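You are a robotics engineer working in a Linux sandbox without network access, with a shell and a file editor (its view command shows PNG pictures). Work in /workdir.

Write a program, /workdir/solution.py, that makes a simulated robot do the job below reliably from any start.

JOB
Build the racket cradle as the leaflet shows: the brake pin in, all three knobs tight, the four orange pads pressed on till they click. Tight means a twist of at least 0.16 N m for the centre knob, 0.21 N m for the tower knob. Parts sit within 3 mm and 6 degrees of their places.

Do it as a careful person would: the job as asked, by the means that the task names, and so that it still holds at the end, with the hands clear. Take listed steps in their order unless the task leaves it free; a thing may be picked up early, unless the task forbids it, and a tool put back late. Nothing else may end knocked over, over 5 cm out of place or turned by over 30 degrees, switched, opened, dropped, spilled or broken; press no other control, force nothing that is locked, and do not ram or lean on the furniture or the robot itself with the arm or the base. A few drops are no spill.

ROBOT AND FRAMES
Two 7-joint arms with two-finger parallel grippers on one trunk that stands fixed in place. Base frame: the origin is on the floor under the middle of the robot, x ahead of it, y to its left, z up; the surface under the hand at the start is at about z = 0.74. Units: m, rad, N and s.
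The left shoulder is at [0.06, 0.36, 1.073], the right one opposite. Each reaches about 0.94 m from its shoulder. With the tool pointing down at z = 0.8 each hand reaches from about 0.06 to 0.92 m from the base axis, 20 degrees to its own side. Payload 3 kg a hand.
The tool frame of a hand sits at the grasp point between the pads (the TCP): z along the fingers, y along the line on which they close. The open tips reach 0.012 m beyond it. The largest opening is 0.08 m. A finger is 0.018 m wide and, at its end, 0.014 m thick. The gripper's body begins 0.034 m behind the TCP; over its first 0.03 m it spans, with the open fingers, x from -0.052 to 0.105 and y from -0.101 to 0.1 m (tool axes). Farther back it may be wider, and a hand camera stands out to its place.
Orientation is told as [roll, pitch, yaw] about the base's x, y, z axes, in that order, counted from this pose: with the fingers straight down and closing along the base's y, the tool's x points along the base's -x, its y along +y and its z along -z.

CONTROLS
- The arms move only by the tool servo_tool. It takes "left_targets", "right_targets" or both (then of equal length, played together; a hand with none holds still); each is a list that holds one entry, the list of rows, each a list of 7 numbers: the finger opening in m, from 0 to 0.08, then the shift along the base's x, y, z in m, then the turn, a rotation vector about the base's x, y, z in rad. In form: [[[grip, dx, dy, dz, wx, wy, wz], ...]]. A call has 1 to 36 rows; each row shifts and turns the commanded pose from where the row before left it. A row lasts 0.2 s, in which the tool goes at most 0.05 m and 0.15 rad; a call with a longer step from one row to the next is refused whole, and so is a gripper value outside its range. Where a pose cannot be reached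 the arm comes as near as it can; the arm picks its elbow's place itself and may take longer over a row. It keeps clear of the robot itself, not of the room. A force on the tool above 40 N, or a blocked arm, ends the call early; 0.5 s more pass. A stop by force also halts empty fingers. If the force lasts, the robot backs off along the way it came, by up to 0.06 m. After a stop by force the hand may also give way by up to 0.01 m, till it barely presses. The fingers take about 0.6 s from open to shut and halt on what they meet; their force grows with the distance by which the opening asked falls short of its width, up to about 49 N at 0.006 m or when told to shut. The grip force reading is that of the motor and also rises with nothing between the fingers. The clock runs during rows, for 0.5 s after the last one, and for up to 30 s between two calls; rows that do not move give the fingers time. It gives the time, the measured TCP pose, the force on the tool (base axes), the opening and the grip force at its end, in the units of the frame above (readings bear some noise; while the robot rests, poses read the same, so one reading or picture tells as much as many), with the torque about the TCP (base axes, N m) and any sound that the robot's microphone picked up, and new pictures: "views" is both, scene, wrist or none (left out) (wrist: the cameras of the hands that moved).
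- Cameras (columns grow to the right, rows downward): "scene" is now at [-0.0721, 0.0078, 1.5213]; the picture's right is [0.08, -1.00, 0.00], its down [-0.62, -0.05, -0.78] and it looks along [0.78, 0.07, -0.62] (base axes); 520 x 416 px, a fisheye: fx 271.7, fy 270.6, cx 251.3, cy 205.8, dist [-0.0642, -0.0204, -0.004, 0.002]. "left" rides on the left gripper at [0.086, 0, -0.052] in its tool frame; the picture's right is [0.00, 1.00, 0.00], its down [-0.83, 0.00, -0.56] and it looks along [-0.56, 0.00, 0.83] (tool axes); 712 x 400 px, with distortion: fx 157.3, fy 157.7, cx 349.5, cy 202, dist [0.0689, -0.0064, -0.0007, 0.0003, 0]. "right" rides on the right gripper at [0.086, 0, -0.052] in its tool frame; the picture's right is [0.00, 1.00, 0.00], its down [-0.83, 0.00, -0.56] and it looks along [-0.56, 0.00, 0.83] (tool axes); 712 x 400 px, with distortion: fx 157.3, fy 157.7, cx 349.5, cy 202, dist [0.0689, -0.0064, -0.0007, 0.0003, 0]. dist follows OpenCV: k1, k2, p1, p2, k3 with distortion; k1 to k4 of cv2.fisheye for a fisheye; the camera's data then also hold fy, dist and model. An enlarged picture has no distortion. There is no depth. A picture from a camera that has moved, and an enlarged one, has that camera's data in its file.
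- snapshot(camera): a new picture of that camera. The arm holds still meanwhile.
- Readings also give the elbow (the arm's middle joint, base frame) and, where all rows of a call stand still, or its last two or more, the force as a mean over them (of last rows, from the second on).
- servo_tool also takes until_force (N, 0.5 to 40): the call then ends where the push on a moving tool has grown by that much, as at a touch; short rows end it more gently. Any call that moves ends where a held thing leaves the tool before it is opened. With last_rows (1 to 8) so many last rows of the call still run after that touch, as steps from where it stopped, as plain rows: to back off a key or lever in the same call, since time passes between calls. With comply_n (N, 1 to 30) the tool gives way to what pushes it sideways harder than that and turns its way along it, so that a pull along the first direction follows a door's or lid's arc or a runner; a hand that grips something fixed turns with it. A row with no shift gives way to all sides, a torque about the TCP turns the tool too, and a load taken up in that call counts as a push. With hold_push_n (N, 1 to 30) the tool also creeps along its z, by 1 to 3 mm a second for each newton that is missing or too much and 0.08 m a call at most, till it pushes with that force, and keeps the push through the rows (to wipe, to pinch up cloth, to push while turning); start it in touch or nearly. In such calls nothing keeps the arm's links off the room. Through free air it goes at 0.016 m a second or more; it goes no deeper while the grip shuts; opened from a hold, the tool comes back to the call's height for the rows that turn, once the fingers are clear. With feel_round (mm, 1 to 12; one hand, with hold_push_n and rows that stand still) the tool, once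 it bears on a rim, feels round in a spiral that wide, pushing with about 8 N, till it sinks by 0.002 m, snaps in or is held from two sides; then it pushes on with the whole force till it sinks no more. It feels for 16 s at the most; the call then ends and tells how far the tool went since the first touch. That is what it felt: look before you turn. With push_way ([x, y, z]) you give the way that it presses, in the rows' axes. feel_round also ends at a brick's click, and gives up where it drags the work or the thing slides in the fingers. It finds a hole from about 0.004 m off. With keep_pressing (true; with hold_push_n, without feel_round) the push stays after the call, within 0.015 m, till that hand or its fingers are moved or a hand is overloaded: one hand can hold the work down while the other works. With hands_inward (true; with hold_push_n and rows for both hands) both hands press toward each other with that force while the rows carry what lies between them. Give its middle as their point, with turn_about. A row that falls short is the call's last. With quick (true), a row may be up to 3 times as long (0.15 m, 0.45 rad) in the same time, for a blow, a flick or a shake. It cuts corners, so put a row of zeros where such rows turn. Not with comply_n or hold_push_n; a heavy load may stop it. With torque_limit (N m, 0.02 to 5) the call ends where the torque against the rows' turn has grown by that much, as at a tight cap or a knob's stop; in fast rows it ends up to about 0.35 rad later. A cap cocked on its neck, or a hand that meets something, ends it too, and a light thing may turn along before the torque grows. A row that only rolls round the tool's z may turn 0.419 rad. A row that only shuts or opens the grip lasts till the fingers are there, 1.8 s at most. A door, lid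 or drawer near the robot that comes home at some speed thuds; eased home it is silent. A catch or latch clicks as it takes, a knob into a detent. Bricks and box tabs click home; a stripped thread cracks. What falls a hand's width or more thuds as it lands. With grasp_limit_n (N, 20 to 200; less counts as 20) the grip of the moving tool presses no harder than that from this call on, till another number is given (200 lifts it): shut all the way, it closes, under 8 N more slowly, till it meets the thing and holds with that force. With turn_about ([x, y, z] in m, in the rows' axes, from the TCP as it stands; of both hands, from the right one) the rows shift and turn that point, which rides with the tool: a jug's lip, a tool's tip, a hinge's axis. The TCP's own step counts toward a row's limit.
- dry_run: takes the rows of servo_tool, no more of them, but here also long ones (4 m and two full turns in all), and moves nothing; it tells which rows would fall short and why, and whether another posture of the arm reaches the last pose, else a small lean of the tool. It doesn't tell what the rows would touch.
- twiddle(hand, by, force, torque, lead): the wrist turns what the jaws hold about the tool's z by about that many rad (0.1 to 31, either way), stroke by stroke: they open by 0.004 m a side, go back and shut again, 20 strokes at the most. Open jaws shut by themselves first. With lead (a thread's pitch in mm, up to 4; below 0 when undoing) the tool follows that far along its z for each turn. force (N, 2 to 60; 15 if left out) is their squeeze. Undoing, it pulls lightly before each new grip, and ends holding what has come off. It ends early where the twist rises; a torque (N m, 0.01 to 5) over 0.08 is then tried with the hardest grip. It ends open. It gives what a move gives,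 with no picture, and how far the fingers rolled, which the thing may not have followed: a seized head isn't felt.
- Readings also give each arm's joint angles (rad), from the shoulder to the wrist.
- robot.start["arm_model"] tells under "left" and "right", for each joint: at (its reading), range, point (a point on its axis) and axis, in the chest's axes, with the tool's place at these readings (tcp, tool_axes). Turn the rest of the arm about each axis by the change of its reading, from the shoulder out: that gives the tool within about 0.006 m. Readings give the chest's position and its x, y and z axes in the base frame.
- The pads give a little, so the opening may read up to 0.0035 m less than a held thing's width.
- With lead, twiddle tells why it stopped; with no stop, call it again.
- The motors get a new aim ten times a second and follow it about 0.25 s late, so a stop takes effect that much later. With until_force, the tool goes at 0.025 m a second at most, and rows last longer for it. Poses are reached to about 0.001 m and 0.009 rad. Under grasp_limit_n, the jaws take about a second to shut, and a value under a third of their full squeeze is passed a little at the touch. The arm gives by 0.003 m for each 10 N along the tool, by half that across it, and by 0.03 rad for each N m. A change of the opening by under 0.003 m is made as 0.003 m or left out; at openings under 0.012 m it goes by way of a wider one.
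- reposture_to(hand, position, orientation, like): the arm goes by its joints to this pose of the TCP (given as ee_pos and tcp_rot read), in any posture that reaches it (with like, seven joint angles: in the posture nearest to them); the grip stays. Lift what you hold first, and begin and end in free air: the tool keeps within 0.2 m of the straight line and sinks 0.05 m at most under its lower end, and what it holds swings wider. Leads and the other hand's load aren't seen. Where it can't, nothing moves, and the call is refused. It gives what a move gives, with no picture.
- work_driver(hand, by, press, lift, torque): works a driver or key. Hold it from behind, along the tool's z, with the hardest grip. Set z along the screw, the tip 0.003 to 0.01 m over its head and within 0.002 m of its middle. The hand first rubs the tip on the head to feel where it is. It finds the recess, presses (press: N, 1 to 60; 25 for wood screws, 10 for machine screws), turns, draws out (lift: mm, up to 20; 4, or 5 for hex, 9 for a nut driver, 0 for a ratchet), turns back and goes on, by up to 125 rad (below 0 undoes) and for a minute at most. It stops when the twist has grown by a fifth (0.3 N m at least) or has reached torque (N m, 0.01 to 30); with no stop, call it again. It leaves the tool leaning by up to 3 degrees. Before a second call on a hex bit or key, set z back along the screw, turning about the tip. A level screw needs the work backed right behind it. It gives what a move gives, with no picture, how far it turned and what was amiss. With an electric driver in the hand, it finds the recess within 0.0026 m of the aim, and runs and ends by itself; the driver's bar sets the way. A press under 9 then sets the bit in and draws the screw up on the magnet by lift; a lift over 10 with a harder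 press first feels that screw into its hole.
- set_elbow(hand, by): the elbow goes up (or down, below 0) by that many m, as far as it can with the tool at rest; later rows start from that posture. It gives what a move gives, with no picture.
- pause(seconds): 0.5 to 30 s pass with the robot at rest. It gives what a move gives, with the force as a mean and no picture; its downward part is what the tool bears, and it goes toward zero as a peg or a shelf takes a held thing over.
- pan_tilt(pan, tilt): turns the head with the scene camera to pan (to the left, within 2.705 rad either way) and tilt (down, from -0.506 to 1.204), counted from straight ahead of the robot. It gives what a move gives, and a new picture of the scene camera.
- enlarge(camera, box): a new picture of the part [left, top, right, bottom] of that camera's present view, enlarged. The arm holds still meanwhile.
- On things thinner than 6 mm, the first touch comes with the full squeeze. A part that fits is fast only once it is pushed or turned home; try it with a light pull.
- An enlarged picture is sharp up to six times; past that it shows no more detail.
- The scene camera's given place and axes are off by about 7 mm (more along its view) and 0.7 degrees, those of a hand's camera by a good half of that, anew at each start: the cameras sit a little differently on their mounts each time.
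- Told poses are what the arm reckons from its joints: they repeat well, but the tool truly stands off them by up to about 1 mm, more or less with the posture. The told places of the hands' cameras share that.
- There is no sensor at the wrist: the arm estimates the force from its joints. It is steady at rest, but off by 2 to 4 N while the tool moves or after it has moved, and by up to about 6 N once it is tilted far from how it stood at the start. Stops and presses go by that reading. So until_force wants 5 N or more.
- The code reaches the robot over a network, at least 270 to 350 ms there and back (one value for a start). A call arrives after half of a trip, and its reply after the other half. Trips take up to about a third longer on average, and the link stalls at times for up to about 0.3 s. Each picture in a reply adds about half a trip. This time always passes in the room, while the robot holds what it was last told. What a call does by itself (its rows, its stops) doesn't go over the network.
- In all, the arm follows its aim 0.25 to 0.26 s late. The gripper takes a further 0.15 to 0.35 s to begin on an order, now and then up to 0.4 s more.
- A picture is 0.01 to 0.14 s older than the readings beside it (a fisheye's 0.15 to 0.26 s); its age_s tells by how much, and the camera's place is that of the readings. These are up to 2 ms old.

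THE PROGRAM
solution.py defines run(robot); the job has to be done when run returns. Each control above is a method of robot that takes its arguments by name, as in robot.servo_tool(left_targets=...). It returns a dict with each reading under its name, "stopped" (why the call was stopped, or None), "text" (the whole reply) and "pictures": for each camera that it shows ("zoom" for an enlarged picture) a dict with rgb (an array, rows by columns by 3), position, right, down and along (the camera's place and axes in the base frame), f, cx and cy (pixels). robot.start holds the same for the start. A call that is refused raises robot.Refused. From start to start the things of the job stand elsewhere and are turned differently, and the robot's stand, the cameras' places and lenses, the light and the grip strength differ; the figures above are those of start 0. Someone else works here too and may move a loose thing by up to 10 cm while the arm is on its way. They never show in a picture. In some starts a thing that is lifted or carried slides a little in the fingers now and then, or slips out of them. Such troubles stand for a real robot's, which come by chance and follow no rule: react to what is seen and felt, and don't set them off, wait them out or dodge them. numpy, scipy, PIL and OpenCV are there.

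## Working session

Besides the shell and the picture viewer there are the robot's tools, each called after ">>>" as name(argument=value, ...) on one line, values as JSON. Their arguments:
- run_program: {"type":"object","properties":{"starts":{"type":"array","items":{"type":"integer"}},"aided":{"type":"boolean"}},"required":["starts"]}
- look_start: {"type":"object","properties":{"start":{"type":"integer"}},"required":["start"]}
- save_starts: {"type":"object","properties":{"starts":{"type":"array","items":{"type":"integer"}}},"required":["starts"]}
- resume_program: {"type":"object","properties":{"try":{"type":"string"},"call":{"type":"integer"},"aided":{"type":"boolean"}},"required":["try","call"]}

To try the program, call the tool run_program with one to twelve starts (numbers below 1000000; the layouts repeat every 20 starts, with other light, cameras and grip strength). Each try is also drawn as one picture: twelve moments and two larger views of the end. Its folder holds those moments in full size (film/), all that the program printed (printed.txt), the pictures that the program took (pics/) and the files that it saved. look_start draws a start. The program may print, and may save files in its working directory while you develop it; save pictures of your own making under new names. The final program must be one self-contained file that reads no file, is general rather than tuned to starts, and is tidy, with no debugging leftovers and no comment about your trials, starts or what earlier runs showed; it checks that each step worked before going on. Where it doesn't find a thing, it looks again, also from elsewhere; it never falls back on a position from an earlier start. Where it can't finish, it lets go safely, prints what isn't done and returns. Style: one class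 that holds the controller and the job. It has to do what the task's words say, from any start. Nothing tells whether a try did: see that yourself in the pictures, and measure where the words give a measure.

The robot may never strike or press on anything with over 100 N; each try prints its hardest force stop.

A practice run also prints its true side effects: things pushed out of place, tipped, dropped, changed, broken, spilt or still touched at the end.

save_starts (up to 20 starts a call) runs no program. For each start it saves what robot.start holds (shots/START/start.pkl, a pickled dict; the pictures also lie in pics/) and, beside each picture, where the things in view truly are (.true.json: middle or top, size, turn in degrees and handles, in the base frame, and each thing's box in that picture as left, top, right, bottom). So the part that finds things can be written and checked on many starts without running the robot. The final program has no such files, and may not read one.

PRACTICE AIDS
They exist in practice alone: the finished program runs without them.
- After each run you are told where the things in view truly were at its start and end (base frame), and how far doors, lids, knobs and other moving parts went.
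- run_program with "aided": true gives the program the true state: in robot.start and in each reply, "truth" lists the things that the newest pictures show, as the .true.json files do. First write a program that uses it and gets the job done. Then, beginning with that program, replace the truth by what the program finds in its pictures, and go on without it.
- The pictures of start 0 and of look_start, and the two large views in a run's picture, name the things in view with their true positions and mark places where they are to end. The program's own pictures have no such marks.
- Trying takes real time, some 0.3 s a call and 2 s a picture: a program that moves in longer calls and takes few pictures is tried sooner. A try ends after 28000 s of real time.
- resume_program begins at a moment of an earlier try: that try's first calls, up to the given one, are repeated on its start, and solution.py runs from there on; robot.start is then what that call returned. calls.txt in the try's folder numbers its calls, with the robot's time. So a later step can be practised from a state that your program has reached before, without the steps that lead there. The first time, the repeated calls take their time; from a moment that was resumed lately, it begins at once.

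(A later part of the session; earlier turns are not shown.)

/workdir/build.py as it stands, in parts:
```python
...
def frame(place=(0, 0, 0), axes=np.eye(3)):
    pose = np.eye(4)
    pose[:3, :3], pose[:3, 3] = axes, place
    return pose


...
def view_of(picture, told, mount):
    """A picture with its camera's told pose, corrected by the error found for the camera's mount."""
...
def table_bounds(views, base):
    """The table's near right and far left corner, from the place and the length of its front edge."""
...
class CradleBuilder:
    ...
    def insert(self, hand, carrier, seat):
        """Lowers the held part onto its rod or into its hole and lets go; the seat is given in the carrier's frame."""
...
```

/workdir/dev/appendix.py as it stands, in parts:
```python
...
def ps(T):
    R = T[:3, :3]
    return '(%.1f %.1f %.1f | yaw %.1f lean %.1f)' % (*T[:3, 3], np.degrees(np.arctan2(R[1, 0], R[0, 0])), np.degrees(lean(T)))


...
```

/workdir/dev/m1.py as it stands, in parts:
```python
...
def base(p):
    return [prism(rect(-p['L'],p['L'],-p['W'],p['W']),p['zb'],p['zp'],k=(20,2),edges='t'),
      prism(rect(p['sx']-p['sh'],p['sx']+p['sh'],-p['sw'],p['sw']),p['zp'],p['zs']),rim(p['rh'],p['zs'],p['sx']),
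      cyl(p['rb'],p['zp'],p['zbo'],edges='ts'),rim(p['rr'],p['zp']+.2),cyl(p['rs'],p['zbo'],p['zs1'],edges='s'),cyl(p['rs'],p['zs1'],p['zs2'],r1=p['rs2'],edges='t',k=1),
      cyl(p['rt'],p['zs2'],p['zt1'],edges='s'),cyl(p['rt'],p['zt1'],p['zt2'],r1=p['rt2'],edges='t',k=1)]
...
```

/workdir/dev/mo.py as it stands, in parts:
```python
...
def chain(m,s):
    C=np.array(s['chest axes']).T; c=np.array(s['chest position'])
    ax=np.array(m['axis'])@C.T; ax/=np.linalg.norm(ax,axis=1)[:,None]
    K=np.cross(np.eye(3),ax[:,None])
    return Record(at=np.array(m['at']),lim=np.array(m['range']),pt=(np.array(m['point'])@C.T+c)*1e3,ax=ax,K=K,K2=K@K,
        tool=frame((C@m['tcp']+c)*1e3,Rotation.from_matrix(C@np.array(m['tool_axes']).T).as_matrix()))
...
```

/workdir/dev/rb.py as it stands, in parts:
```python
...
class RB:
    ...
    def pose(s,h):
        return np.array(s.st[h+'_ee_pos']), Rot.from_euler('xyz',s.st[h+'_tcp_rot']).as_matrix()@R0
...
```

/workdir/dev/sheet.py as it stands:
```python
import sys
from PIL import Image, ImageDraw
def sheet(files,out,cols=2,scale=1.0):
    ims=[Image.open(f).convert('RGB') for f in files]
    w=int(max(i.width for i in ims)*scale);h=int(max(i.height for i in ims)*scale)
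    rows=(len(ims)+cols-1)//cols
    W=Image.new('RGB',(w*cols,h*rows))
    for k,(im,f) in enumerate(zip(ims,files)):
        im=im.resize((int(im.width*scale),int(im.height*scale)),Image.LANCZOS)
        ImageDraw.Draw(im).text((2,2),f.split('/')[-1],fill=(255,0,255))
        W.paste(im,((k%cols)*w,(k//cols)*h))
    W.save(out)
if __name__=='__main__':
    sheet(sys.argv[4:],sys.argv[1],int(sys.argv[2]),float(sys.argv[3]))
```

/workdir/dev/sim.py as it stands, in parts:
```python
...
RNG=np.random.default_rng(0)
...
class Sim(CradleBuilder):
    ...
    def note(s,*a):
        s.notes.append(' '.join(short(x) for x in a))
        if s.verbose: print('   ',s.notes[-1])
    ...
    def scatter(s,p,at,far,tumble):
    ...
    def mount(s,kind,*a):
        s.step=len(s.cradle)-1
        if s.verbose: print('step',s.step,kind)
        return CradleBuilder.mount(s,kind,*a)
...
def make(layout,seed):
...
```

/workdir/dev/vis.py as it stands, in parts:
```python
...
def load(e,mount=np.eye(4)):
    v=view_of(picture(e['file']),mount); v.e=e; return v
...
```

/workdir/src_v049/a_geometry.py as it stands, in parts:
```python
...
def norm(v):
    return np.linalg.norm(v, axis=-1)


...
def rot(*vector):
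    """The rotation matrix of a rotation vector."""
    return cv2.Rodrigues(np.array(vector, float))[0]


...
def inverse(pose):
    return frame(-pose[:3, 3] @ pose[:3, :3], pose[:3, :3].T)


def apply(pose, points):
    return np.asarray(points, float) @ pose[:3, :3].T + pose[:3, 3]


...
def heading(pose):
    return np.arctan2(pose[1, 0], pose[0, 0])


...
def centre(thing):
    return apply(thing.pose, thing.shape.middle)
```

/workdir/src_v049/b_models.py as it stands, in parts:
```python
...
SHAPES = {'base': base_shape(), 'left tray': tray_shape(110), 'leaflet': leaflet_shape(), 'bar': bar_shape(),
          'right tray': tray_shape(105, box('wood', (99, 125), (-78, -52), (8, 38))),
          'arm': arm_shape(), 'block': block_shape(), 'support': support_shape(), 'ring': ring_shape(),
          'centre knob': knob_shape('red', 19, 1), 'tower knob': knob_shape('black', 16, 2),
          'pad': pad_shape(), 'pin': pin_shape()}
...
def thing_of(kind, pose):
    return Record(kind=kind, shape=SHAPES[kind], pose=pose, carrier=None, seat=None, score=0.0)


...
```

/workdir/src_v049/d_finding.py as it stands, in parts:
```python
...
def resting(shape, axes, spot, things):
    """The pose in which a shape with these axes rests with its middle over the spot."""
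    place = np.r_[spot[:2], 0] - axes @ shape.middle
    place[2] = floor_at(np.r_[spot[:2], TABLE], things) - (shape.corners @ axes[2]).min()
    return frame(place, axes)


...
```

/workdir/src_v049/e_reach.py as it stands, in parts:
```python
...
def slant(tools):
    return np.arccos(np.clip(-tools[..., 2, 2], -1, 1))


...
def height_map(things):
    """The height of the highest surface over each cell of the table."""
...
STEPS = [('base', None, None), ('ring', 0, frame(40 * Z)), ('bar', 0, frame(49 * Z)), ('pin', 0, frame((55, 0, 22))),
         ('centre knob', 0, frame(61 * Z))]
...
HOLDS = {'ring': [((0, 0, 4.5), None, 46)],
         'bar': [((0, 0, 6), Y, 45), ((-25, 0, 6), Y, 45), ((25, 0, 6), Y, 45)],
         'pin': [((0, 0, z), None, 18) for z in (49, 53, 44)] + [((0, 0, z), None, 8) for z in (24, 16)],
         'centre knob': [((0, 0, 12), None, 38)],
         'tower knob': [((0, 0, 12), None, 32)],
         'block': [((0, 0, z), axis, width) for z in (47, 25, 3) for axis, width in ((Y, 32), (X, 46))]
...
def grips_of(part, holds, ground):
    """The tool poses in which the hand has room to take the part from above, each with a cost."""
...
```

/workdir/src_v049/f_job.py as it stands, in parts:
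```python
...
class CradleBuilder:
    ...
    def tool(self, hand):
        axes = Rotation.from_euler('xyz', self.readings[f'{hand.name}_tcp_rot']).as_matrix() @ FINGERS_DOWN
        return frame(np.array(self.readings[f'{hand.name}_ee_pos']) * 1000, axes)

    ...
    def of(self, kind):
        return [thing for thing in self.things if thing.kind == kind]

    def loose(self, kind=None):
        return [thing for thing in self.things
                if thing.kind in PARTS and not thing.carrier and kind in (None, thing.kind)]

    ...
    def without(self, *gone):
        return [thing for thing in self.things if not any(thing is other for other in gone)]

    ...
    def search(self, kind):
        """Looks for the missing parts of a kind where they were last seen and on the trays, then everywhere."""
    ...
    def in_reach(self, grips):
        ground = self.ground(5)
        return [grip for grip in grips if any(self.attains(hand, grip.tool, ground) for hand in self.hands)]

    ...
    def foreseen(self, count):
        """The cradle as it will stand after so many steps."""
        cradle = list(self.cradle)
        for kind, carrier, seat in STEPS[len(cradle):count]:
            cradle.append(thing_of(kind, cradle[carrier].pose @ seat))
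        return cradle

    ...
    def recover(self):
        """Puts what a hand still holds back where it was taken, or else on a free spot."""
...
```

```bash
cd /workdir; cat dev/st.py | head -50; cat > dev/t60.py <<'E'
"""t60.py n | L/seed [v]: the last pad lies somewhere round the cradle; can it be mounted?"""
import sys; A=sys.argv[1:]; sys.argv=['x']
__name__='x'
exec(open('/workdir/dev/sim.py').read())
def last_state(L):
    for run in ('048','047','041','035','034','033'):
        for d in sorted(glob.glob('/workdir/runs/%s_start*'%run)):
            if int(d.split('start')[1])%20==L:
                f=sorted(glob.glob(d+'/state_*.pkl'))
                st=f and pickle.load(open(f[-1],'rb'))
                if st and len(st['cradle'])==16: return st
def case(L,seed):
    global RNG
    c=make(L,0); st=last_state(L); RNG=np.random.default_rng(seed*100+L)
    c.things,c.cradle,c.base,c.bounds=st['things'],st['cradle'],st['base'],st['bounds']
    for t in c.things: t.shape=SHAPES[t.kind]
    p=thing_of('pad',np.eye(4)); c.things=c.without(*c.loose())+[p]; c.move_step=c.drop_step=None
    if seed==0 and L==18:
        p.pose=p.true=resting(p.shape,rot(0,0,np.radians(-58))@rot(0,np.pi/2,0),np.array([822,93,752.]),c.without(p)); p.score=.8
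    elif seed==0 and L==0:
        p.pose=p.true=resting(p.shape,rot(0,0,2.0)@rot(0,np.pi/2,0),np.array([511,33,752.]),c.without(p)); p.score=.8
    else:
        rests=p.shape.rests; p.shape.rests=[rests[2]]*6+rests[:2]
        seat=centre(c.foreseen(17)[RNG.integers(13,17)]); c.scatter(p,seat,RNG.choice([90,160,260]),True); p.shape.rests=rests
    return c,p
def run1(a):
    global print
    import builtins
    c,p=case(*a); out=[]; print=lambda *x: (out.append(' '.join(map(str,x))),Sim.verbose and builtins.print(*x)); t=time.process_time()
    lf=apply(inverse(c.of('leaflet')[0].pose),centre(p))
    where='%s base %s lf %s far %d'%(ps(p.pose),apply(inverse(c.base.pose),centre(p))[:2].round(),lf[:2].round(),min(norm((centre(p)-h.chain.points[1])[:2]) for h in c.hands))
    kind,car,seat=STEPS[16]; ok=False
    for _ in range(2):
        try: c.recover(); c.mount(kind,c.cradle[car],seat); ok=True; break
        except (LookupError,RuntimeError) as e: out.append(str(e))
    print=builtins.print
    return ok,'%d/%d %s %s cpu%.0f puts%d %s'%(*a,'ok' if ok else 'FAIL',where,time.process_time()-t,c.puts,dict(collections.Counter(o.split(': ')[-1][:20] for o in out)))
def wrap(name):
    def f(s,part,*a):
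        r=getattr(CradleBuilder,name)(s,part,*a); part.true=part.pose; s.note(name,r,part); print('%s%d'%(name,r)); return r
    setattr(Sim,name,f)
for n in ('coax','uncover'):
    if hasattr(CradleBuilder,n): wrap(n)
if A:
    Sim.verbose='v' in A
    jobs=[tuple(map(int,x.split('/'))) for x in A[0].split(',')] if '/' in A[0] else [(L,s) for s in range(int(A[0])) for L in range(20)]
    import multiprocessing as mp
    sys.modules['x']=sys.modules['__main__']
    res=[]
    for ok,line in (map(run1,jobs) if len(jobs)<2 else mp.Pool(2).imap(run1,jobs)):
        res.append(ok)
        if not ok or 'q' not in A: print(line[:200],flush=True)
    print(sum(res),len(res))
E
export OMP_NUM_THREADS=1 OPENBLAS_NUM_THREADS=1; time timeout 500 python dev/t60.py 5 q
```

```text
"""offline: load a pickled state into a builder with a fake robot: c=state('014_start0',80)"""
exec(open('/workdir/dev/t12.py').read().split("if __name__")[0])
exec(open('/workdir/dev/appendix.py').read().split('def draw')[0].replace("open('log.txt', 'w')","sys.stdout"))
def state(run,call):
    R=Fake(int(run.split('start')[1])%20); c=CradleBuilder(R); vars(c).update(pickle.load(open('/workdir/runs/%s/state_%04d.pkl'%(run,call),'rb')))
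    for t in c.things: t.shape=SHAPES[t.kind]
    for h in c.hands: R.q[h.name]=c.joints(h); R.ch[h.name]=h.chain
    return c
0/0 FAIL (516.6 20.7 752.0 | yaw 114.6 lean 90.0) base [-111.   86.] lf [-263.  -50.] far 557 cpu2 puts0 {'coax0': 2, 'no way is found to t': 2}
8/0 FAIL (386.5 66.3 767.0 | yaw 69.8 lean 180.0) base [-57.  76.] lf [-353.   51.] far 439 cpu6 puts0 {'coax0': 2, 'no way is found to t': 2}
10/0 FAIL (339.8 121.5 752.0 | yaw -175.5 lean 90.0) base [  -2. -108.] lf [-383. -175.] far 358 cpu4 puts0 {'coax0': 2, 'no way is found to t': 2}
16/0 FAIL (680.7 -25.0 752.0 | yaw -109.7 lean 90.0) base [152. -58.] lf [-244. -130.] far 696 cpu2 puts0 {'coax0': 2, 'no way is found to t': 2}
18/0 FAIL (814.8 104.4 752.0 | yaw -58.0 lean 90.0) base [ 215. -156.] lf [-53.   7.] far 807 cpu2 puts0 {'coax0': 2, 'no way is found to t': 2}
3/1 FAIL (717.1 223.0 761.4 | yaw -14.6 lean 0.0) base [-51.  47.] lf [-181.   56.] far 671 cpu32 puts0 {'coax0': 2, 'no way is found to t': 2}
8/1 FAIL (704.9 126.7 752.0 | yaw 126.5 lean 90.0) base [279.  58.] lf [-28. 135.] far 693 cpu2 puts0 {'coax0': 2, 'no way is found to t': 2}
9/1 FAIL (472.2 -28.1 773.5 | yaw -124.1 lean 90.0) base [ 51. -57.] lf [-376.    3.] far 525 cpu5 puts0 {'coax0': 2, 'no way is found to t': 2}
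3/2 FAIL (912.2 -73.4 740.0 | yaw -41.8 lean 0.0) base [236. 256.] lf [  21. -235.] far 899 cpu5 puts0 {'coax0': 2, 'no way is found to t': 2}
9/2 FAIL (399.8 -47.7 767.0 | yaw 11.4 lean 180.0) base [  79. -118.] lf [-440.  -18.] far 461 cpu3 puts0 {'coax0': 2, 'no way is found to t': 2}
12/2 FAIL (591.1 105.3 773.4 | yaw -91.1 lean 90.0) base [-25.  52.] lf [-335.  -17.] far 576 cpu8 puts0 {'coax0': 2, 'no way is found to t': 2}
13/2 FAIL (866.2 189.3 740.0 | yaw 17.9 lean 0.0) base [-171.  112.] lf [-153.    3.] far 823 cpu6 puts0 {'coax0': 2, 'no way is found to t': 2}
9/3 FAIL (398.0 -144.6 752.0 | yaw 74.3 lean 90.0) base [ 179. -105.] lf [-440. -119.] far 409 cpu2 puts0 {'coax0': 2, 'no way is found to t': 2}
10/3 FAIL (349.7 155.9 752.0 | yaw 5.8 lean 90.0) base [ -15. -101.] lf [-373. -166.] far 363 cpu3 puts0 {'coax0': 2, 'no way is found to t': 2}
11/3 FAIL (501.4 164.3 740.0 | yaw 29.7 lean 0.0) base [-55. -79.] lf [-416.  -31.] far 482 cpu9 puts0 {'coax0': 2, 'no way is found to t': 2}
19/3 FAIL (600.8 126.4 788.4 | yaw 130.7 lean 180.0) base [-76. -45.] lf [-231.  -88.] far 589 cpu20 puts0 {'coax0': 2, 'no way is found to t': 2}
1/4 FAIL (482.7 395.5 752.0 | yaw -32.1 lean 90.0) base [263. -85.] lf [-433.  204.] far 416 cpu3 puts0 {'coax0': 2, 'no way is found to t': 2}
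18/4 FAIL (487.6 251.8 752.0 | yaw 48.6 lean 90.0) base [-42.  93.] lf [-348.  207.] far 453 cpu3 puts0 {'coax0': 2, 'no way is found to t': 2}
19/4 FAIL (625.0 211.5 740.0 | yaw 179.9 lean 0.0) base [  7. -76.] lf [-205.   -4.] far 584 cpu20 puts0 {'coax0': 2, 'no way is found to t': 2}
81 100
real	4m40.971s
user	8m16.733s
sys	0m38.701s
```

```bash
cd /workdir; export OMP_NUM_THREADS=1 OPENBLAS_NUM_THREADS=1; cat > /tmp/t61.py <<'E'
import sys; sys.argv=['x']
exec(open('/workdir/dev/t60.py').read())
for L in range(20):
    c,p=case(L,1)
    k,=c.of('centre knob'); H=height_map(c.without(k))
    g=grips_of(k,[((0,0,z),None,38) for z in (12,)],H); r=c.in_reach(g)
    t=[len(c.in_reach(grips_of(t,HOLDS['tower knob'],height_map(c.without(t))))) for t in c.of('tower knob')]
    print(L,len(g),len(r),[(round(x.cost,1),int(np.degrees(slant(x.tool))),round(x.tool[2,3]),int(np.degrees(heading(inverse(c.base.pose)@x.tool)))) for x in sorted(r,key=lambda x:x.cost)[:4]],t)
E
python /tmp/t61.py; grep -h -A14 "> drag base" runs/04[178]*/log.txt | grep "until_force': 30" | cut -c1-200 | head; grep -h "until_force': 30" runs/04[178]*/log.txt | cut -c1-200 | head -20; for d in runs/047_start*; do echo $d $(grep -c slipped $d/log.txt) $(ls $d/state_* | tail -1) $(tail -2 $d/printed.txt | tr '\n' ' '); done
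```

```text
0 33 33 [(np.float64(0.1), 0, 814, -134), (np.float64(0.1), 0, 814, 45), (np.float64(0.1), 0, 814, -149), (np.float64(0.1), 0, 814, 30)] [70, 139]
1 34 34 [(np.float64(0.1), 0, 814, 23), (np.float64(0.1), 0, 814, -156), (np.float64(0.1), 0, 814, -51), (np.float64(0.1), 0, 814, 128)] [135, 131]
2 38 38 [(np.float64(0.1), 0, 814, -160), (np.float64(0.1), 0, 814, 19), (np.float64(0.1), 0, 815, -55), (np.float64(0.1), 0, 814, -25)] [129, 124]
3 37 32 [(np.float64(0.1), 0, 815, -139), (np.float64(0.1), 0, 815, -154), (np.float64(0.1), 0, 815, 55), (np.float64(0.1), 0, 815, -124)] [141, 138]
4 36 36 [(np.float64(0.1), 0, 814, -42), (np.float64(0.1), 0, 814, 137), (np.float64(0.1), 0, 814, -27), (np.float64(0.1), 0, 814, 152)] [131, 153]
5 34 34 [(np.float64(0.1), 0, 814, -24), (np.float64(0.1), 0, 814, 155), (np.float64(0.1), 0, 814, 20), (np.float64(0.1), 0, 814, -159)] [70, 151]
6 35 35 [(np.float64(0.1), 0, 815, 33), (np.float64(0.1), 0, 815, -146), (np.float64(0.1), 0, 815, -161), (np.float64(0.1), 0, 814, -41)] [134, 156]
7 35 35 [(np.float64(0.1), 0, 814, 53), (np.float64(0.1), 0, 814, -126), (np.float64(0.1), 0, 814, 38), (np.float64(0.1), 0, 814, -141)] [145, 147]
8 36 36 [(np.float64(0.1), 0, 815, 127), (np.float64(0.1), 0, 815, -52), (np.float64(0.1), 0, 815, -37), (np.float64(0.1), 0, 815, 142)] [132, 127]
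9 37 37 [(np.float64(0.1), 0, 815, 158), (np.float64(0.1), 0, 815, -21), (np.float64(0.1), 0, 815, 143), (np.float64(0.1), 0, 815, -36)] [138, 154]
10 36 36 [(np.float64(0.1), 0, 815, -59), (np.float64(0.1), 0, 815, 120), (np.float64(0.1), 0, 815, -44), (np.float64(0.1), 0, 815, 135)] [139, 143]
11 34 34 [(np.float64(0.0), 1, 815, 59), (np.float64(0.0), 1, 815, -120), (np.float64(0.0), 1, 815, 29), (np.float64(0.0), 1, 815, -150)] [131, 123]
12 38 38 [(np.float64(0.1), 0, 814, -162), (np.float64(0.1), 0, 814, -147), (np.float64(0.1), 0, 815, -27), (np.float64(0.1), 0, 815, 152)] [141, 102]
13 38 38 [(np.float64(0.1), 0, 815, -162), (np.float64(0.1), 0, 815, 17), (np.float64(0.1), 0, 815, 152), (np.float64(0.1), 0, 815, -27)] [110, 157]
14 37 33 [(np.float64(0.0), 0, 814, 31), (np.float64(0.0), 0, 814, -148), (np.float64(0.0), 0, 814, 46), (np.float64(0.0), 0, 814, -133)] [116, 87]
15 36 36 [(np.float64(0.1), 0, 814, 21), (np.float64(0.1), 0, 814, -158), (np.float64(0.1), 0, 814, 51), (np.float64(0.1), 0, 814, -128)] [129, 150]
16 34 34 [(np.float64(0.1), 1, 814, 154), (np.float64(0.1), 1, 814, -25), (np.float64(0.1), 1, 815, 49), (np.float64(0.1), 1, 815, -130)] [124, 118]
17 36 36 [(np.float64(0.1), 0, 814, 39), (np.float64(0.1), 0, 814, -140), (np.float64(0.1), 0, 814, 24), (np.float64(0.1), 0, 814, -155)] [129, 155]
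18 36 36 [(np.float64(0.1), 0, 815, -44), (np.float64(0.1), 0, 815, 135), (np.float64(0.1), 0, 815, -59), (np.float64(0.1), 0, 815, 120)] [116, 149]
19 38 38 [(np.float64(0.1), 0, 814, -141), (np.float64(0.1), 0, 814, 38), (np.float64(0.1), 0, 814, -156), (np.float64(0.1), 0, 814, 23)] [118, 147]
        #139 t275 servo_t l 20 {'until_force': 30} (834.2 285.3 810.7 | yaw 4.1 slant 23.2) w29.0 F[-1, -1, -3] Tz0.18 q3 -0.07 ey319  
        #104 t205 servo_t l 11 {'until_force': 30} (785.0 346.1 809.8 | yaw -1.1 slant 0.4) w29.0 F[-1, -1, 0] Tz-0.04 q3 -0.29 ey312  
        #168 t344 servo_t l 23 {'until_force': 30} (814.7 258.1 810.7 | yaw 10.9 slant 23.3) w29.1 F[3, 1, 0] Tz-0.17 q3 -0.16 ey292  
      #256 t506 servo_t l 2 {'until_force': 30} (596.9 182.6 802.8 | yaw -44.2 slant 0.8) w45.0 F[-1, 0, 1] Tz-0.02 q3 0.01 ey291  
        #162 t329 servo_t l 20 {'until_force': 30} (834.9 284.8 812.1 | yaw 3.9 slant 22.9) w29.1 F[2, -1, 0] Tz-0.13 q3 -0.07 ey319  
        #169 t339 servo_t l 24 {'until_force': 30} (814.5 283.4 810.3 | yaw 11.0 slant 22.8) w29.0 F[1, 0, 0] Tz-0.01 q3 -0.15 ey303  
runs/047_start138 0 runs/047_start138/state_0845.pkl The cradle is built. calls 911 clock 2170 cpu 110 MB 188
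runs/047_start140 0 runs/047_start140/state_0873.pkl The cradle is built. calls 961 clock 2283 cpu 111 MB 192
runs/047_start146 0 runs/047_start146/state_0830.pkl The cradle is built. calls 889 clock 2133 cpu 104 MB 191
runs/047_start147 3 runs/047_start147/state_0933.pkl The cradle is built. calls 984 clock 2353 cpu 114 MB 190
runs/047_start148 6 runs/047_start148/state_0930.pkl The cradle is built. calls 978 clock 2235 cpu 122 MB 190
runs/047_start150 2 runs/047_start150/state_0665.pkl Not done: arm, arm, support, support, tower knob, tower knob, pad, pad, pad, pad. calls 902 clock 1920 cpu 206 MB 193
runs/047_start151 3 runs/047_start151/state_0244.pkl Not done: pin, centre knob, block, block, arm, arm, support, support, tower knob, tower knob, pad, pad, pad, pad. calls 593 clock 1211 cpu 103 MB 189
runs/047_start152 0 runs/047_start152/state_0916.pkl The cradle is built. calls 992 clock 2387 cpu 124 MB 191
runs/047_start153 6 runs/047_start153/state_0951.pkl Not done: pad. calls 1229 clock 2941 cpu 170 MB 193
runs/047_start154 0 runs/047_start154/state_0844.pkl The cradle is built. calls 905 clock 2279 cpu 105 MB 191
runs/047_start155 0 runs/047_start155/state_0841.pkl The cradle is built. calls 902 clock 2167 cpu 104 MB 192
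runs/047_start173 3 runs/047_start173/state_0934.pkl The cradle is built. calls 1006 clock 2462 cpu 133 MB 193
```

```bash
cd /workdir; python - <<'E'
import json,glob,os
fs=sorted(glob.glob('/workdir/runs/049_start175/pics/*_zoom.png'),key=lambda f:int(os.path.basename(f).split('_')[0]))
calls=[l.split() for l in open('/workdir/runs/049_start175/calls.txt')]
en=[c for c in calls if c[3]=='enlarge']
out=[]
for f,c in zip(fs,en):
    if int(c[0])>718:
        j=json.load(open(f[:-4]+'.json')); p=[round(v*1000) for v in j['position']]
        out.append('%s:%d,%d,%d'%(os.path.basename(f).split('_')[0],*p))
print(' '.join(out))
E
grep -h bounds runs/047_start155/log.txt runs/041_start95/log.txt; grep -h "found leaflet\|found left" runs/047_start155/log.txt
```

```text
783:416,785,1090 787:798,573,1089 791:797,-58,1089 796:796,-266,1091 800:797,363,1090 803:772,240,912 807:872,273,938 810:777,250,1090 813:434,65,1090 816:522,546,1091 820:518,-156,1090 824:606,575,1090 827:798,153,1090 830:864,105,906 833:800,8,906 836:805,21,1091 840:782,152,911 845:888,171,953 849:781,161,1090 852:806,21,1090 855:775,251,1090 858:521,544,1090 862:518,-156,1090 866:798,152,1090 869:796,-57,1090 872:605,575,1090 875:416,575,1090 879:795,363,1090 882:752,366,906 885:851,385,912 889:755,368,1090 892:782,161,1091 895:805,21,1090 898:858,127,913 901:796,41,913 904:803,43,1090 907:754,368,1090 910:782,161,1091 913:522,543,1090 917:519,-155,1089 922:797,155,1091 926:797,365,1090 929:606,575,1090 932:796,-57,1090 935:415,574,1090 938:605,-56,1090 942:605,-266,1092 945:418,-54,1088 949:607,365,1090 953:417,-265,1090 957:606,155,1090 960:418,365,1090 963:797,573,1090 966:607,786,1090 969:417,785,1090 974:796,-266,1090 978:417,155,1090 981:798,783,1091 984:784,778,906 989:486,220,1039 993:804,42,1089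 996:756,369,1090 999:784,161,1091 1002:522,545,1090 1006:517,-156,1090 1010:798,155,1090 1013:797,361,1091 1016:762,309,911 1020:862,330,938 1023:762,325,1089 1028:805,42,1091 1031:521,546,1091 1035:517,-157,1090 1039:797,364,1090 1042:761,319,910 1046:859,342,935 1050:762,326,1090 1054:804,43,1090 1057:522,546,1089 1061:518,-155,1090 1065:797,365,1091 1068:607,574,1090 1071:797,-57,1090 1074:415,575,1090 1077:797,783,1090 1081:797,153,1090 1085:606,785,1090 1088:605,-56,1090 1093:606,-266,1089 1096:418,-55,1089 1099:415,-264,1090 1103:607,365,1090 1106:418,365,1090 1110:606,154,1089 1113:798,572,1090 1116:419,785,1090 1120:795,-265,1090 1124:418,155,1090 1127:831,435,1012 1132:875,152,1009 1135:595,652,1010 1139:589,-45,1011 1144:868,473,1010 1147:677,683,1010 1150:866,54,1010 1153:787,124,914 1158:893,168,963 1161:789,138,1090 1164:807,24,1091 1167:760,327,1090 1170:520,544,1090 1174:518,-156,1090 1178:797,154,1091 1181:798,362,1089 1185:798,-55,1090 1188:605,574,1090 1191:415,574,1090 1194:606,-54,1090 1198:606,-265,1089 1201:416,-56,1090 1205:416,-265,1090 1209:607,365,1090 1212:607,155,1090 1215:418,364,1090 1218:798,574,1090 1221:608,785,1090 1224:417,786,1090 1228:796,-266,1090 1232:417,155,1090 1235:797,784,1091 1238:860,248,1010 1241:878,134,1010 1244:832,435,1010 1247:593,652,1010 1251:588,-46,1009 1255:867,263,1012 1259:867,475,1010 1262:867,53,1010 1265:802,10,914 1268:868,96,913 1272:801,15,1090 1275:793,135,1090 1278:522,545,1089 1282:519,-156,1091 1286:797,155,1090 1289:797,-57,1090 1292:605,575,1090 1295:415,574,1090 1298:606,-55,1090 1302:607,-265,1089 1305:416,-56,1090 1308:415,-264,1090 1312:608,155,1090 1315:606,364,1090 1318:417,365,1090 1321:798,364,1090 1324:771,246,910 1328:871,277,933 1331:778,253,1090 1334:800,15,1089 1337:794,134,1090 1340:522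,545,1089 1344:519,-156,1090 1349:797,153,1089 1352:796,-57,1091 1355:606,575,1090 1358:417,574,1090 1361:795,363,1090 1364:604,-55,1090 1368:606,-265,1091 1371:417,-56,1090 1374:415,-264,1089 1378:607,155,1091 1381:607,365,1090 1384:418,365,1091 1387:606,785,1090 1390:858,750,905 1394:822,850,906 1399:485,219,1039 1403:874,745,906 1407:835,847,906 1412:488,218,1039 1416:878,746,905 1419:791,800,906 1422:810,812,1090 1426:896,621,904 1431:487,220,1039 1435:894,622,904 1439:487,219,1040 1443:895,621,904 1447:486,220,1039 1451:895,621,904
bounds [[389.0, -497.0], [1100.0, 833.0]]
bounds [[387.0, -518.0], [1100.0, 812.0]]
  found left tray(591.3 544.9 740.0 | yaw -0.0 lean 0.0) s0.86
  found leaflet(853.2 202.3 740.0 | yaw 7.9 lean 0.0) s0.99
```

```bash
cd /workdir; P=runs/049_start175/pics; python dev/sheet.py /tmp/a.png 3 0.72 $P/800_zoom.png $P/803_zoom.png $P/981_zoom.png $P/984_zoom.png $P/1387_zoom.png $P/1390_zoom.png $P/1394_zoom.png $P/1422_zoom.png $P/1426_zoom.png; python - <<'E'
import json,glob,os
fs=sorted(glob.glob('/workdir/runs/049_start175/pics/*_zoom.png'),key=lambda f:int(os.path.basename(f).split('_')[0]))
calls=[l.split() for l in open('/workdir/runs/049_start175/calls.txt')]
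en=[c for c in calls if c[3]=='enlarge']
d={os.path.basename(f).split('_')[0]:int(c[0]) for f,c in zip(fs,en)}
for a,b in (('981','989'),('1387','1403')):
    print(' '.join('%s:%s:%s'%(c[0],c[1],c[3][:4]) for c in calls[d[a]-1:d[b]]))
E
```

```text
914:2061.1:enla 915:2065.1:serv 916:2066.4:paus 917:2066.7:enla 918:2069.2:serv 919:2070.7:serv 920:2075.3:serv 921:2076.6:paus 922:2076.9:enla
1314:2866.0:enla 1315:2871.4:serv 1316:2872.7:paus 1317:2873.0:enla 1318:2875.8:serv 1319:2876.9:serv 1320:2878.2:paus 1321:2878.4:enla 1322:2881.1:serv 1323:2885.8:serv 1324:2887.5:serv 1325:2888.8:paus 1326:2889.1:enla 1327:2894.5:serv 1328:2896.4:serv 1329:2897.7:paus 1330:2898.0:enla
```

View /tmp/a.png

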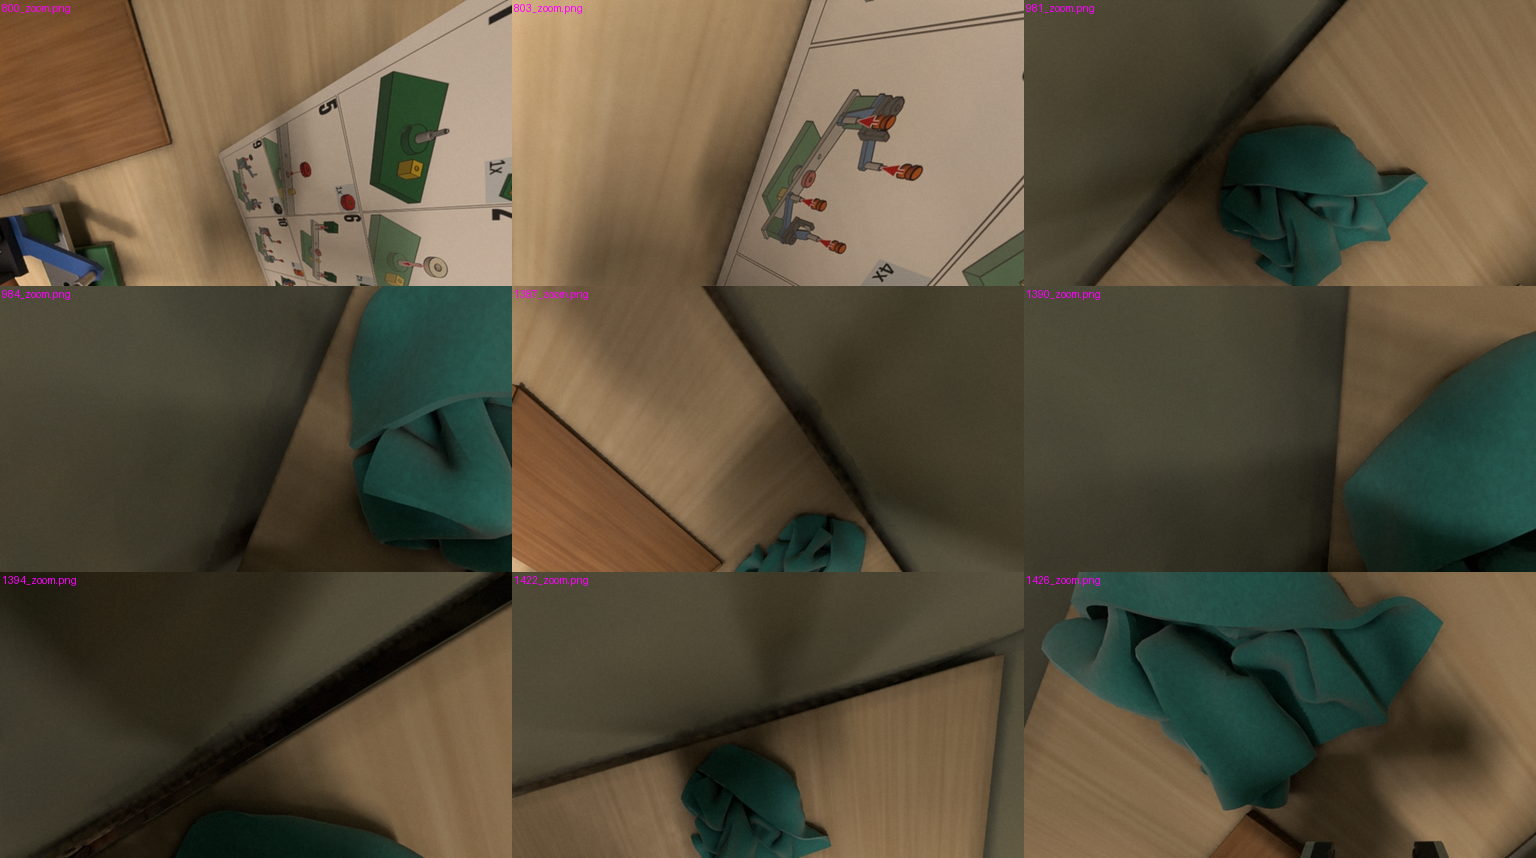

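```bash
cd /workdir; grep -n -A42 "^def table_bounds" src/d_finding.py; grep -n -A40 "^def plan_view" src/d_finding.py | head -30; python - <<'E'
import glob,re,collections,json
D=collections.defaultdict(list)
for f in sorted(glob.glob('/workdir/runs/0[34]*_start*/log.txt')):
    t=open(f).read(); m=re.search(r'bounds (\[\[.*\]\])',t)
    if m:
        b=json.loads(m.group(1)); L=int(f.split('start')[1].split('/')[0])%20
        D[L].append('%d/%d'%(b[0][1],b[0][0]))
for L in sorted(D): print(L,' '.join(D[L]))
E
```

```text
342:def table_bounds(views, base):
343-    """The table's near right and far left corner, from the place and the length of its front edge."""
344-    xs, ys = np.arange(centre(base)[0] - 50, 100, -3.0), centre(base)[1] + np.arange(-1000, 1001, 10.0)
345-    cells = np.stack(np.meshgrid(xs, ys, TABLE, indexing='ij'), -1)[:, :, 0]
346-    drop = np.zeros((len(xs) - 8, len(ys)))
347-    for view in views:
348-        pixels = project(view, cells)
349-        light = np.log(sample(view.tones[..., 1], pixels))
350-        drop = np.maximum(drop, (light[:-8] - light[8:]) * in_picture(view, pixels[8:]))
351-    strength = np.percentile(drop[:, 50:140], 30, axis=1)
352-    rows = np.flatnonzero(strength >= 0.7 * strength.max())
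353-    row = int(np.median(rows[rows < rows[0] + 10]))
354-    edge = cv2.morphologyEx((drop[row] > 0.3 * strength[row]).astype(np.uint8), cv2.MORPH_CLOSE, np.ones((25, 1)))
355-    gaps = np.r_[0, np.flatnonzero(edge == 0), len(ys) - 1]
356-    right, left = ys[gaps[gaps < 100].max()] + 5, ys[gaps[gaps > 100].min()] - 5
357-    return np.array([(xs[row + 4], right), (FAR, np.clip(right + TABLE_WIDTH, left - 30, left + 120))])
358-
359-
88:def plan_view(view, corners, cell):
89-    """A camera at the view's place that looks straight down on the table between two corners."""
90-    plan = Record(pose=frame(view.pose[:3, 3], np.diag([1.0, -1, -1])), f=(view.pose[2, 3] - TABLE) / cell, axis=0)
91-    pixels = project(plan, np.c_[corners, [TABLE, TABLE]])
92-    plan.axis, plan.size = -pixels.min(0), np.ptp(pixels, axis=0).astype(int)
93-    plan.source = project(view, on_level(plan, np.dstack(np.meshgrid(*map(np.arange, plan.size))), TABLE))
94-    return plan
95-
96-
97-def floor_at(point, things):
98-    """The height of the table, tray or base plate under a point."""
99-    height = TABLE
100-    for thing in things:
101-        if thing.kind in ('base', *TRAYS):
102-            plate = thing.shape.solids[0].corners.max(0)
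103-            if (np.abs(apply(inverse(thing.pose), point)[:2]) < plate[:2]).all():
104-                height = max(height, thing.pose[2, 3] + plate[2])
105-    return height
106-
107-
108-def resting(shape, axes, spot, things):
109-    """The pose in which a shape with these axes rests with its middle over the spot."""
110-    place = np.r_[spot[:2], 0] - axes @ shape.middle
111-    place[2] = floor_at(np.r_[spot[:2], TABLE], things) - (shape.corners @ axes[2]).min()
112-    return frame(place, axes)
113-
114-
115-def grounded(thing, things):
116-    """The thing's pose, put exactly on its floor if it is nearly there."""
117-    gap = min(corner[2] - floor_at(corner, things) for corner in apply(thing.pose, thing.shape.corners))
0 -606/292 -602/292 -604/295 -589/296
1 -554/442 -549/436 -549/435 -544/434
2 -605/386 -605/386 -605/386 -591/390
3 -557/438 -555/438 -557/438 -557/434 -549/434
4 -599/292 -598/297 -610/289 -610/289 -605/290
5 -554/288 -549/287 -553/290
6 -543/341 -546/338 -552/343 -552/343 -523/341 -552/342
7 -607/434 -603/437 -603/437 -603/437 -603/435 -602/442
8 -599/284 -614/293
9 -563/387 -544/394 -544/394 -576/384
10 -558/292 -551/287 -549/294
11 -550/439 -553/432 -548/440 -547/439
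12 -547/439 -559/434
13 -554/538 -551/539 -557/535 -551/540 -557/535 -564/538 -560/535 -562/538 -569/534 -558/538 -551/540
14 -499/483 -496/486 -492/484 -496/486 -506/482 -507/483 -493/485
15 -485/388 -518/387 -518/387 -485/388 -497/389
16 -505/445 -504/450 -505/438 -512/439
17 -744/237 -755/240 -757/238 -757/241
18 -547/438 -547/440 -549/436
19 -493/338 -485/342 -505/341 -495/339
```

```bash
cd /workdir; P=runs/049_start175/pics; python dev/sheet.py /tmp/a.png 2 1.0 $P/003_zoom.png $P/008_zoom.png $P/012_zoom.png $P/016_zoom.png; cat $P/003_zoom.json; echo; cat $P/008_zoom.json; echo; cat $P/012_zoom.json; grep -n "TABLE_WIDTH\|^FAR" src/*.py; cat dev/t53.py | head -30
```

```text
{"position": [0.3122, -0.2998, 1.1611], "right": [-0.0003, 1.0, -0.0008], "down": [0.8264, 0.0005, 0.563], "along": [0.563, -0.0005, -0.8264], "f": 169.7, "cx": 353.0, "cy": 200.1, "age_s": 0.055}
{"position": [0.314, 0.1991, 1.1612], "right": [-0.0001, 1.0, -0.0002], "down": [0.827, 0.0002, 0.5622], "along": [0.5622, 0.0, -0.827], "f": 169.7, "cx": 353.0, "cy": 200.1, "age_s": 0.044}
{"position": [0.5319, 0.2208, 1.1492], "right": [-0.0002, 1.0, -0.0003], "down": [0.8268, 0.0004, 0.5625], "along": [0.5625, -0.0001, -0.8268], "f": 271.7, "cx": 356.9, "cy": 320.5, "age_s": 0.049}src/d_finding.py:4:TABLE_WIDTH = 1330.0
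src/d_finding.py:5:FAR = 1100.0
src/d_finding.py:357:    return np.array([(xs[row + 4], right), (FAR, np.clip(right + TABLE_WIDTH, left - 30, left + 120))])
"""re-detects the trays in every logged survey view"""
import sys
exec(open('/workdir/dev/show.py').read().split("if __name__")[0])
def one(d):
    run=d.split('/')[-2]; S=pickle.load(open(d,'rb'))
    if len(S)<3 or S[0]['tag']!='survey/survey' or not glob.glob(d[:-9]+'pics/*zoom.png'): return None
    last=max(e['n'] for e in S if e['tag'].startswith('survey')); end=shot(run,last)
    base=[t for t in shot(run,2).things if t.kind=='base']; B=S[2]['bounds']; out={}
    ns=[n for n in range(last+1) if S[n]['tag'] in('survey/survey','survey/survey/find_fixture')][:5]
    for n in ns:
        v=shot(run,n); v.masks=colour_masks(v,table_tint(v,B,base) if n<2 else S[n]['tint'])
        for kind,keep in zip(TRAYS,([[1,0],[1,1]],[[1,1],[1,0]])):
            f=detect(v,kind,base,np.where(keep,B,centre(base[0])[1]),.35); true=[t for t in end.things if t.kind==kind]
            out[kind,n]=(float(f[0].score),float(norm(centre(f[0])-centre(true[0]))) if true else -1) if f else None
    return run,out
import multiprocessing as mp
R=dict(r for r in mp.Pool(2).map(one,sorted(glob.glob('/workdir/runs/0[234]*_start*/shots.pkl'))) if r)
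pickle.dump(R,open(sys.argv[1],'wb'))
for k in TRAYS:
    print(k,len(R),'views found',[sum(bool(o[k,n]) for o in R.values()) for n in(0,1)],'either',sum(bool(o[k,0] or o[k,1]) for o in R.values()),
      'bad',[(r,n,np.round(o[k,n],2).tolist()) for r,o in R.items() for n in(0,1) if o[k,n] and o[k,n][1]>22],
      'none',[r for r,o in R.items() if not(o[k,0] or o[k,1])])
print(R['044_start13'])
```

View /tmp/a.png

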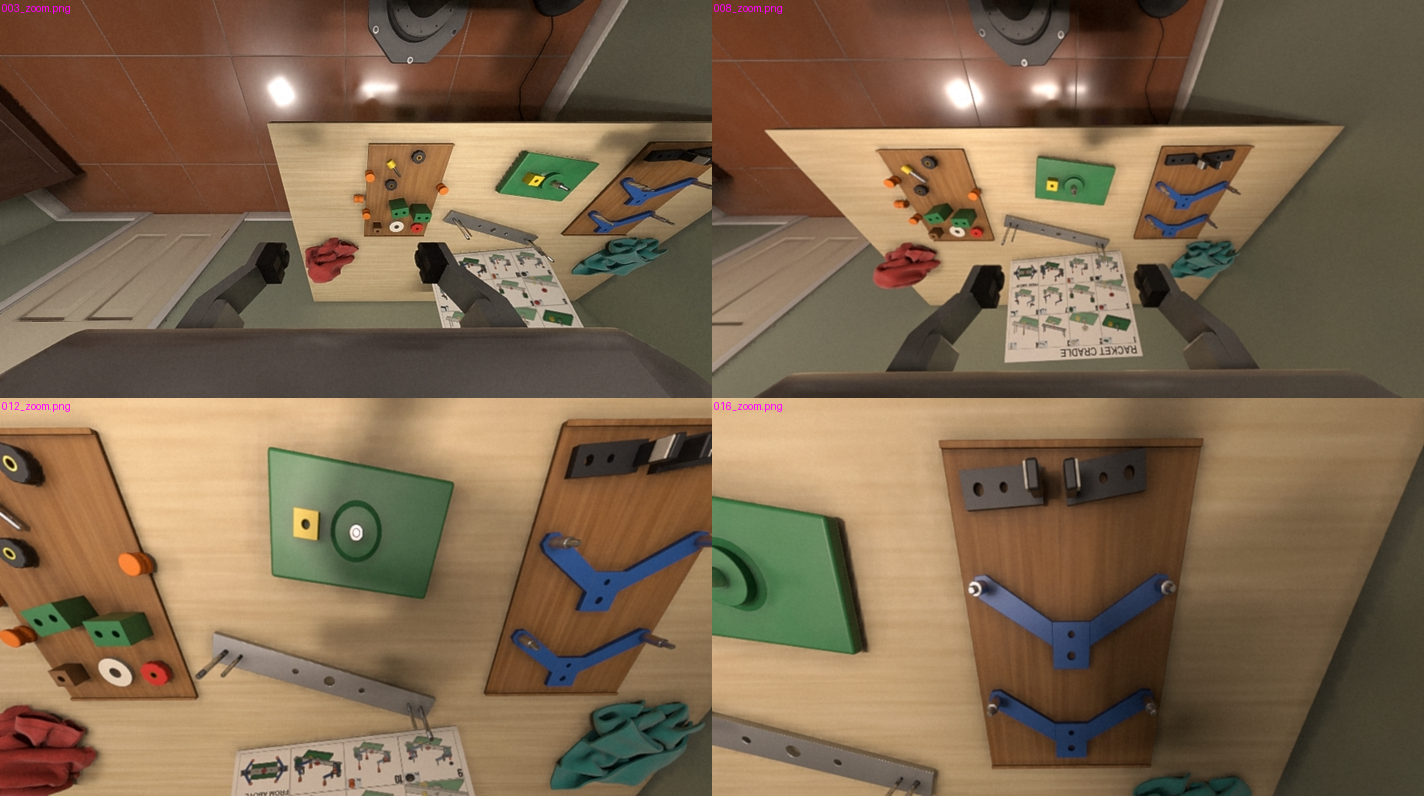

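```bash
cd /workdir; export OMP_NUM_THREADS=1 OPENBLAS_NUM_THREADS=1; grep -n -A16 "^def view_of" src/*.py; cat > dev/t62.py <<'E'
"""table_bounds on the first two pictures of every saved run"""
import sys,glob,json,os,pickle,collections; sys.path.insert(0,'/workdir')
from build import *
from PIL import Image
BASE={}
for L in range(20):
    st=pickle.load(open(sorted(glob.glob('/workdir/runs/02[34]_start%d/state_*.pkl'%L))[0],'rb')); BASE[L]=thing_of('base',st['base'].pose)
def views_of(d):
    fs=sorted(glob.glob(d+'/pics/*_zoom.png'),key=lambda f:int(os.path.basename(f).split('_')[0]))[:2]; V=[]
    for f in fs:
        j=json.load(open(f[:-4]+'.json')); j['rgb']=np.array(Image.open(f).convert('RGB'))
        axes=Rotation.from_matrix(np.transpose([j['right'],j['down'],j['along']])).as_matrix()
        V.append(view_of(j,frame(np.array(j['position'])*1000,axes),np.eye(4)))
    return V if len(V)==2 and abs(V[0].pose[1,3]+300)<20 and abs(V[1].pose[1,3]-200)<20 and V[0].pose[0,3]<340 else None
RUNS=[d for d in sorted(glob.glob('/workdir/runs/0[2345]*_start*')) if glob.glob(d+'/pics/*_zoom.png')]
if __name__=='__main__':
    D=collections.defaultdict(list)
    for d in RUNS:
        V=views_of(d); s=int(d.split('start')[1])
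        if V: b=table_bounds(V,BASE[s%20]); D[s%20].append((s,b[0,0],b[0,1],b[1,1]))
    for L in sorted(D):
        m=np.median(D[L],axis=0); print(L,len(D[L]),m[1:].round(),'odd',sorted({tuple(int(x) for x in r) for r in D[L] if np.abs(np.array(r)-m)[1:].max()>25}))
E
time python dev/t62.py
```

```text
src/c_edges.py:3:def view_of(picture, told, mount):
src/c_edges.py-4-    """A picture with its camera's told pose, corrected by the error found for the camera's mount."""
src/c_edges.py-5-    rgb = np.asarray(picture['rgb'])
src/c_edges.py-6-    tones = cv2.GaussianBlur(np.sqrt(rgb.astype(np.float32) + 4), (0, 0), 0.8)
src/c_edges.py-7-    grain = float(np.median(norm(tones[::3, 1::3][:, :-1] - tones[::3, ::3][:, :tones[:, 1::3].shape[1] - 1])))
src/c_edges.py-8-    return Record(rgb=rgb, tones=tones, faint=max(0.1, 2.2 * grain), told=told, pose=told @ mount, screens=[],
src/c_edges.py-9-                  f=picture['f'], axis=np.array([picture['cx'], picture['cy']]), size=np.array(rgb.shape[1::-1]))
src/c_edges.py-10-
src/c_edges.py-11-
src/c_edges.py-12-def project(view, points):
src/c_edges.py-13-    local = (points - view.pose[:3, 3]) @ view.pose[:3, :3]
src/c_edges.py-14-    return local[..., :2] / np.maximum(local[..., 2:], 5) * view.f + view.axis
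src/c_edges.py-15-
src/c_edges.py-16-
src/c_edges.py-17-def in_picture(view, pixels, border=0):
src/c_edges.py-18-    return ((pixels >= border) & (pixels < view.size - border)).all(-1)
src/c_edges.py-19-
0 8 [ 293. -603.  727.] odd []
1 9 [ 437. -548.  782.] odd []
2 8 [ 385. -605.  725.] odd []
3 9 [ 437. -553.  777.] odd []
4 9 [ 292. -603.  727.] odd []
5 7 [ 290. -551.  779.] odd []
6 10 [ 338. -549.  781.] odd []
7 10 [ 438. -603.  727.] odd []
8 5 [ 290. -609.  731.] odd []
9 9 [ 393. -555.  775.] odd [(149, 396, -554, 655)]
10 7 [ 288. -552.  778.] odd []
11 8 [ 439. -553.  777.] odd []
12 7 [ 435. -555.  775.] odd []
13 18 [ 536. -555.  775.] odd []
14 9 [ 484. -504.  826.] odd []
15 10 [ 389. -499.  831.] odd [(175, 384, -394, 935)]
16 7 [ 439. -504.  826.] odd []
17 8 [ 239. -749.  581.] odd []
18 7 [ 437. -557.  773.] odd []
19 8 [ 342. -496.  834.] odd []
real	0m9.382s
user	0m8.519s
sys	0m0.538s
```

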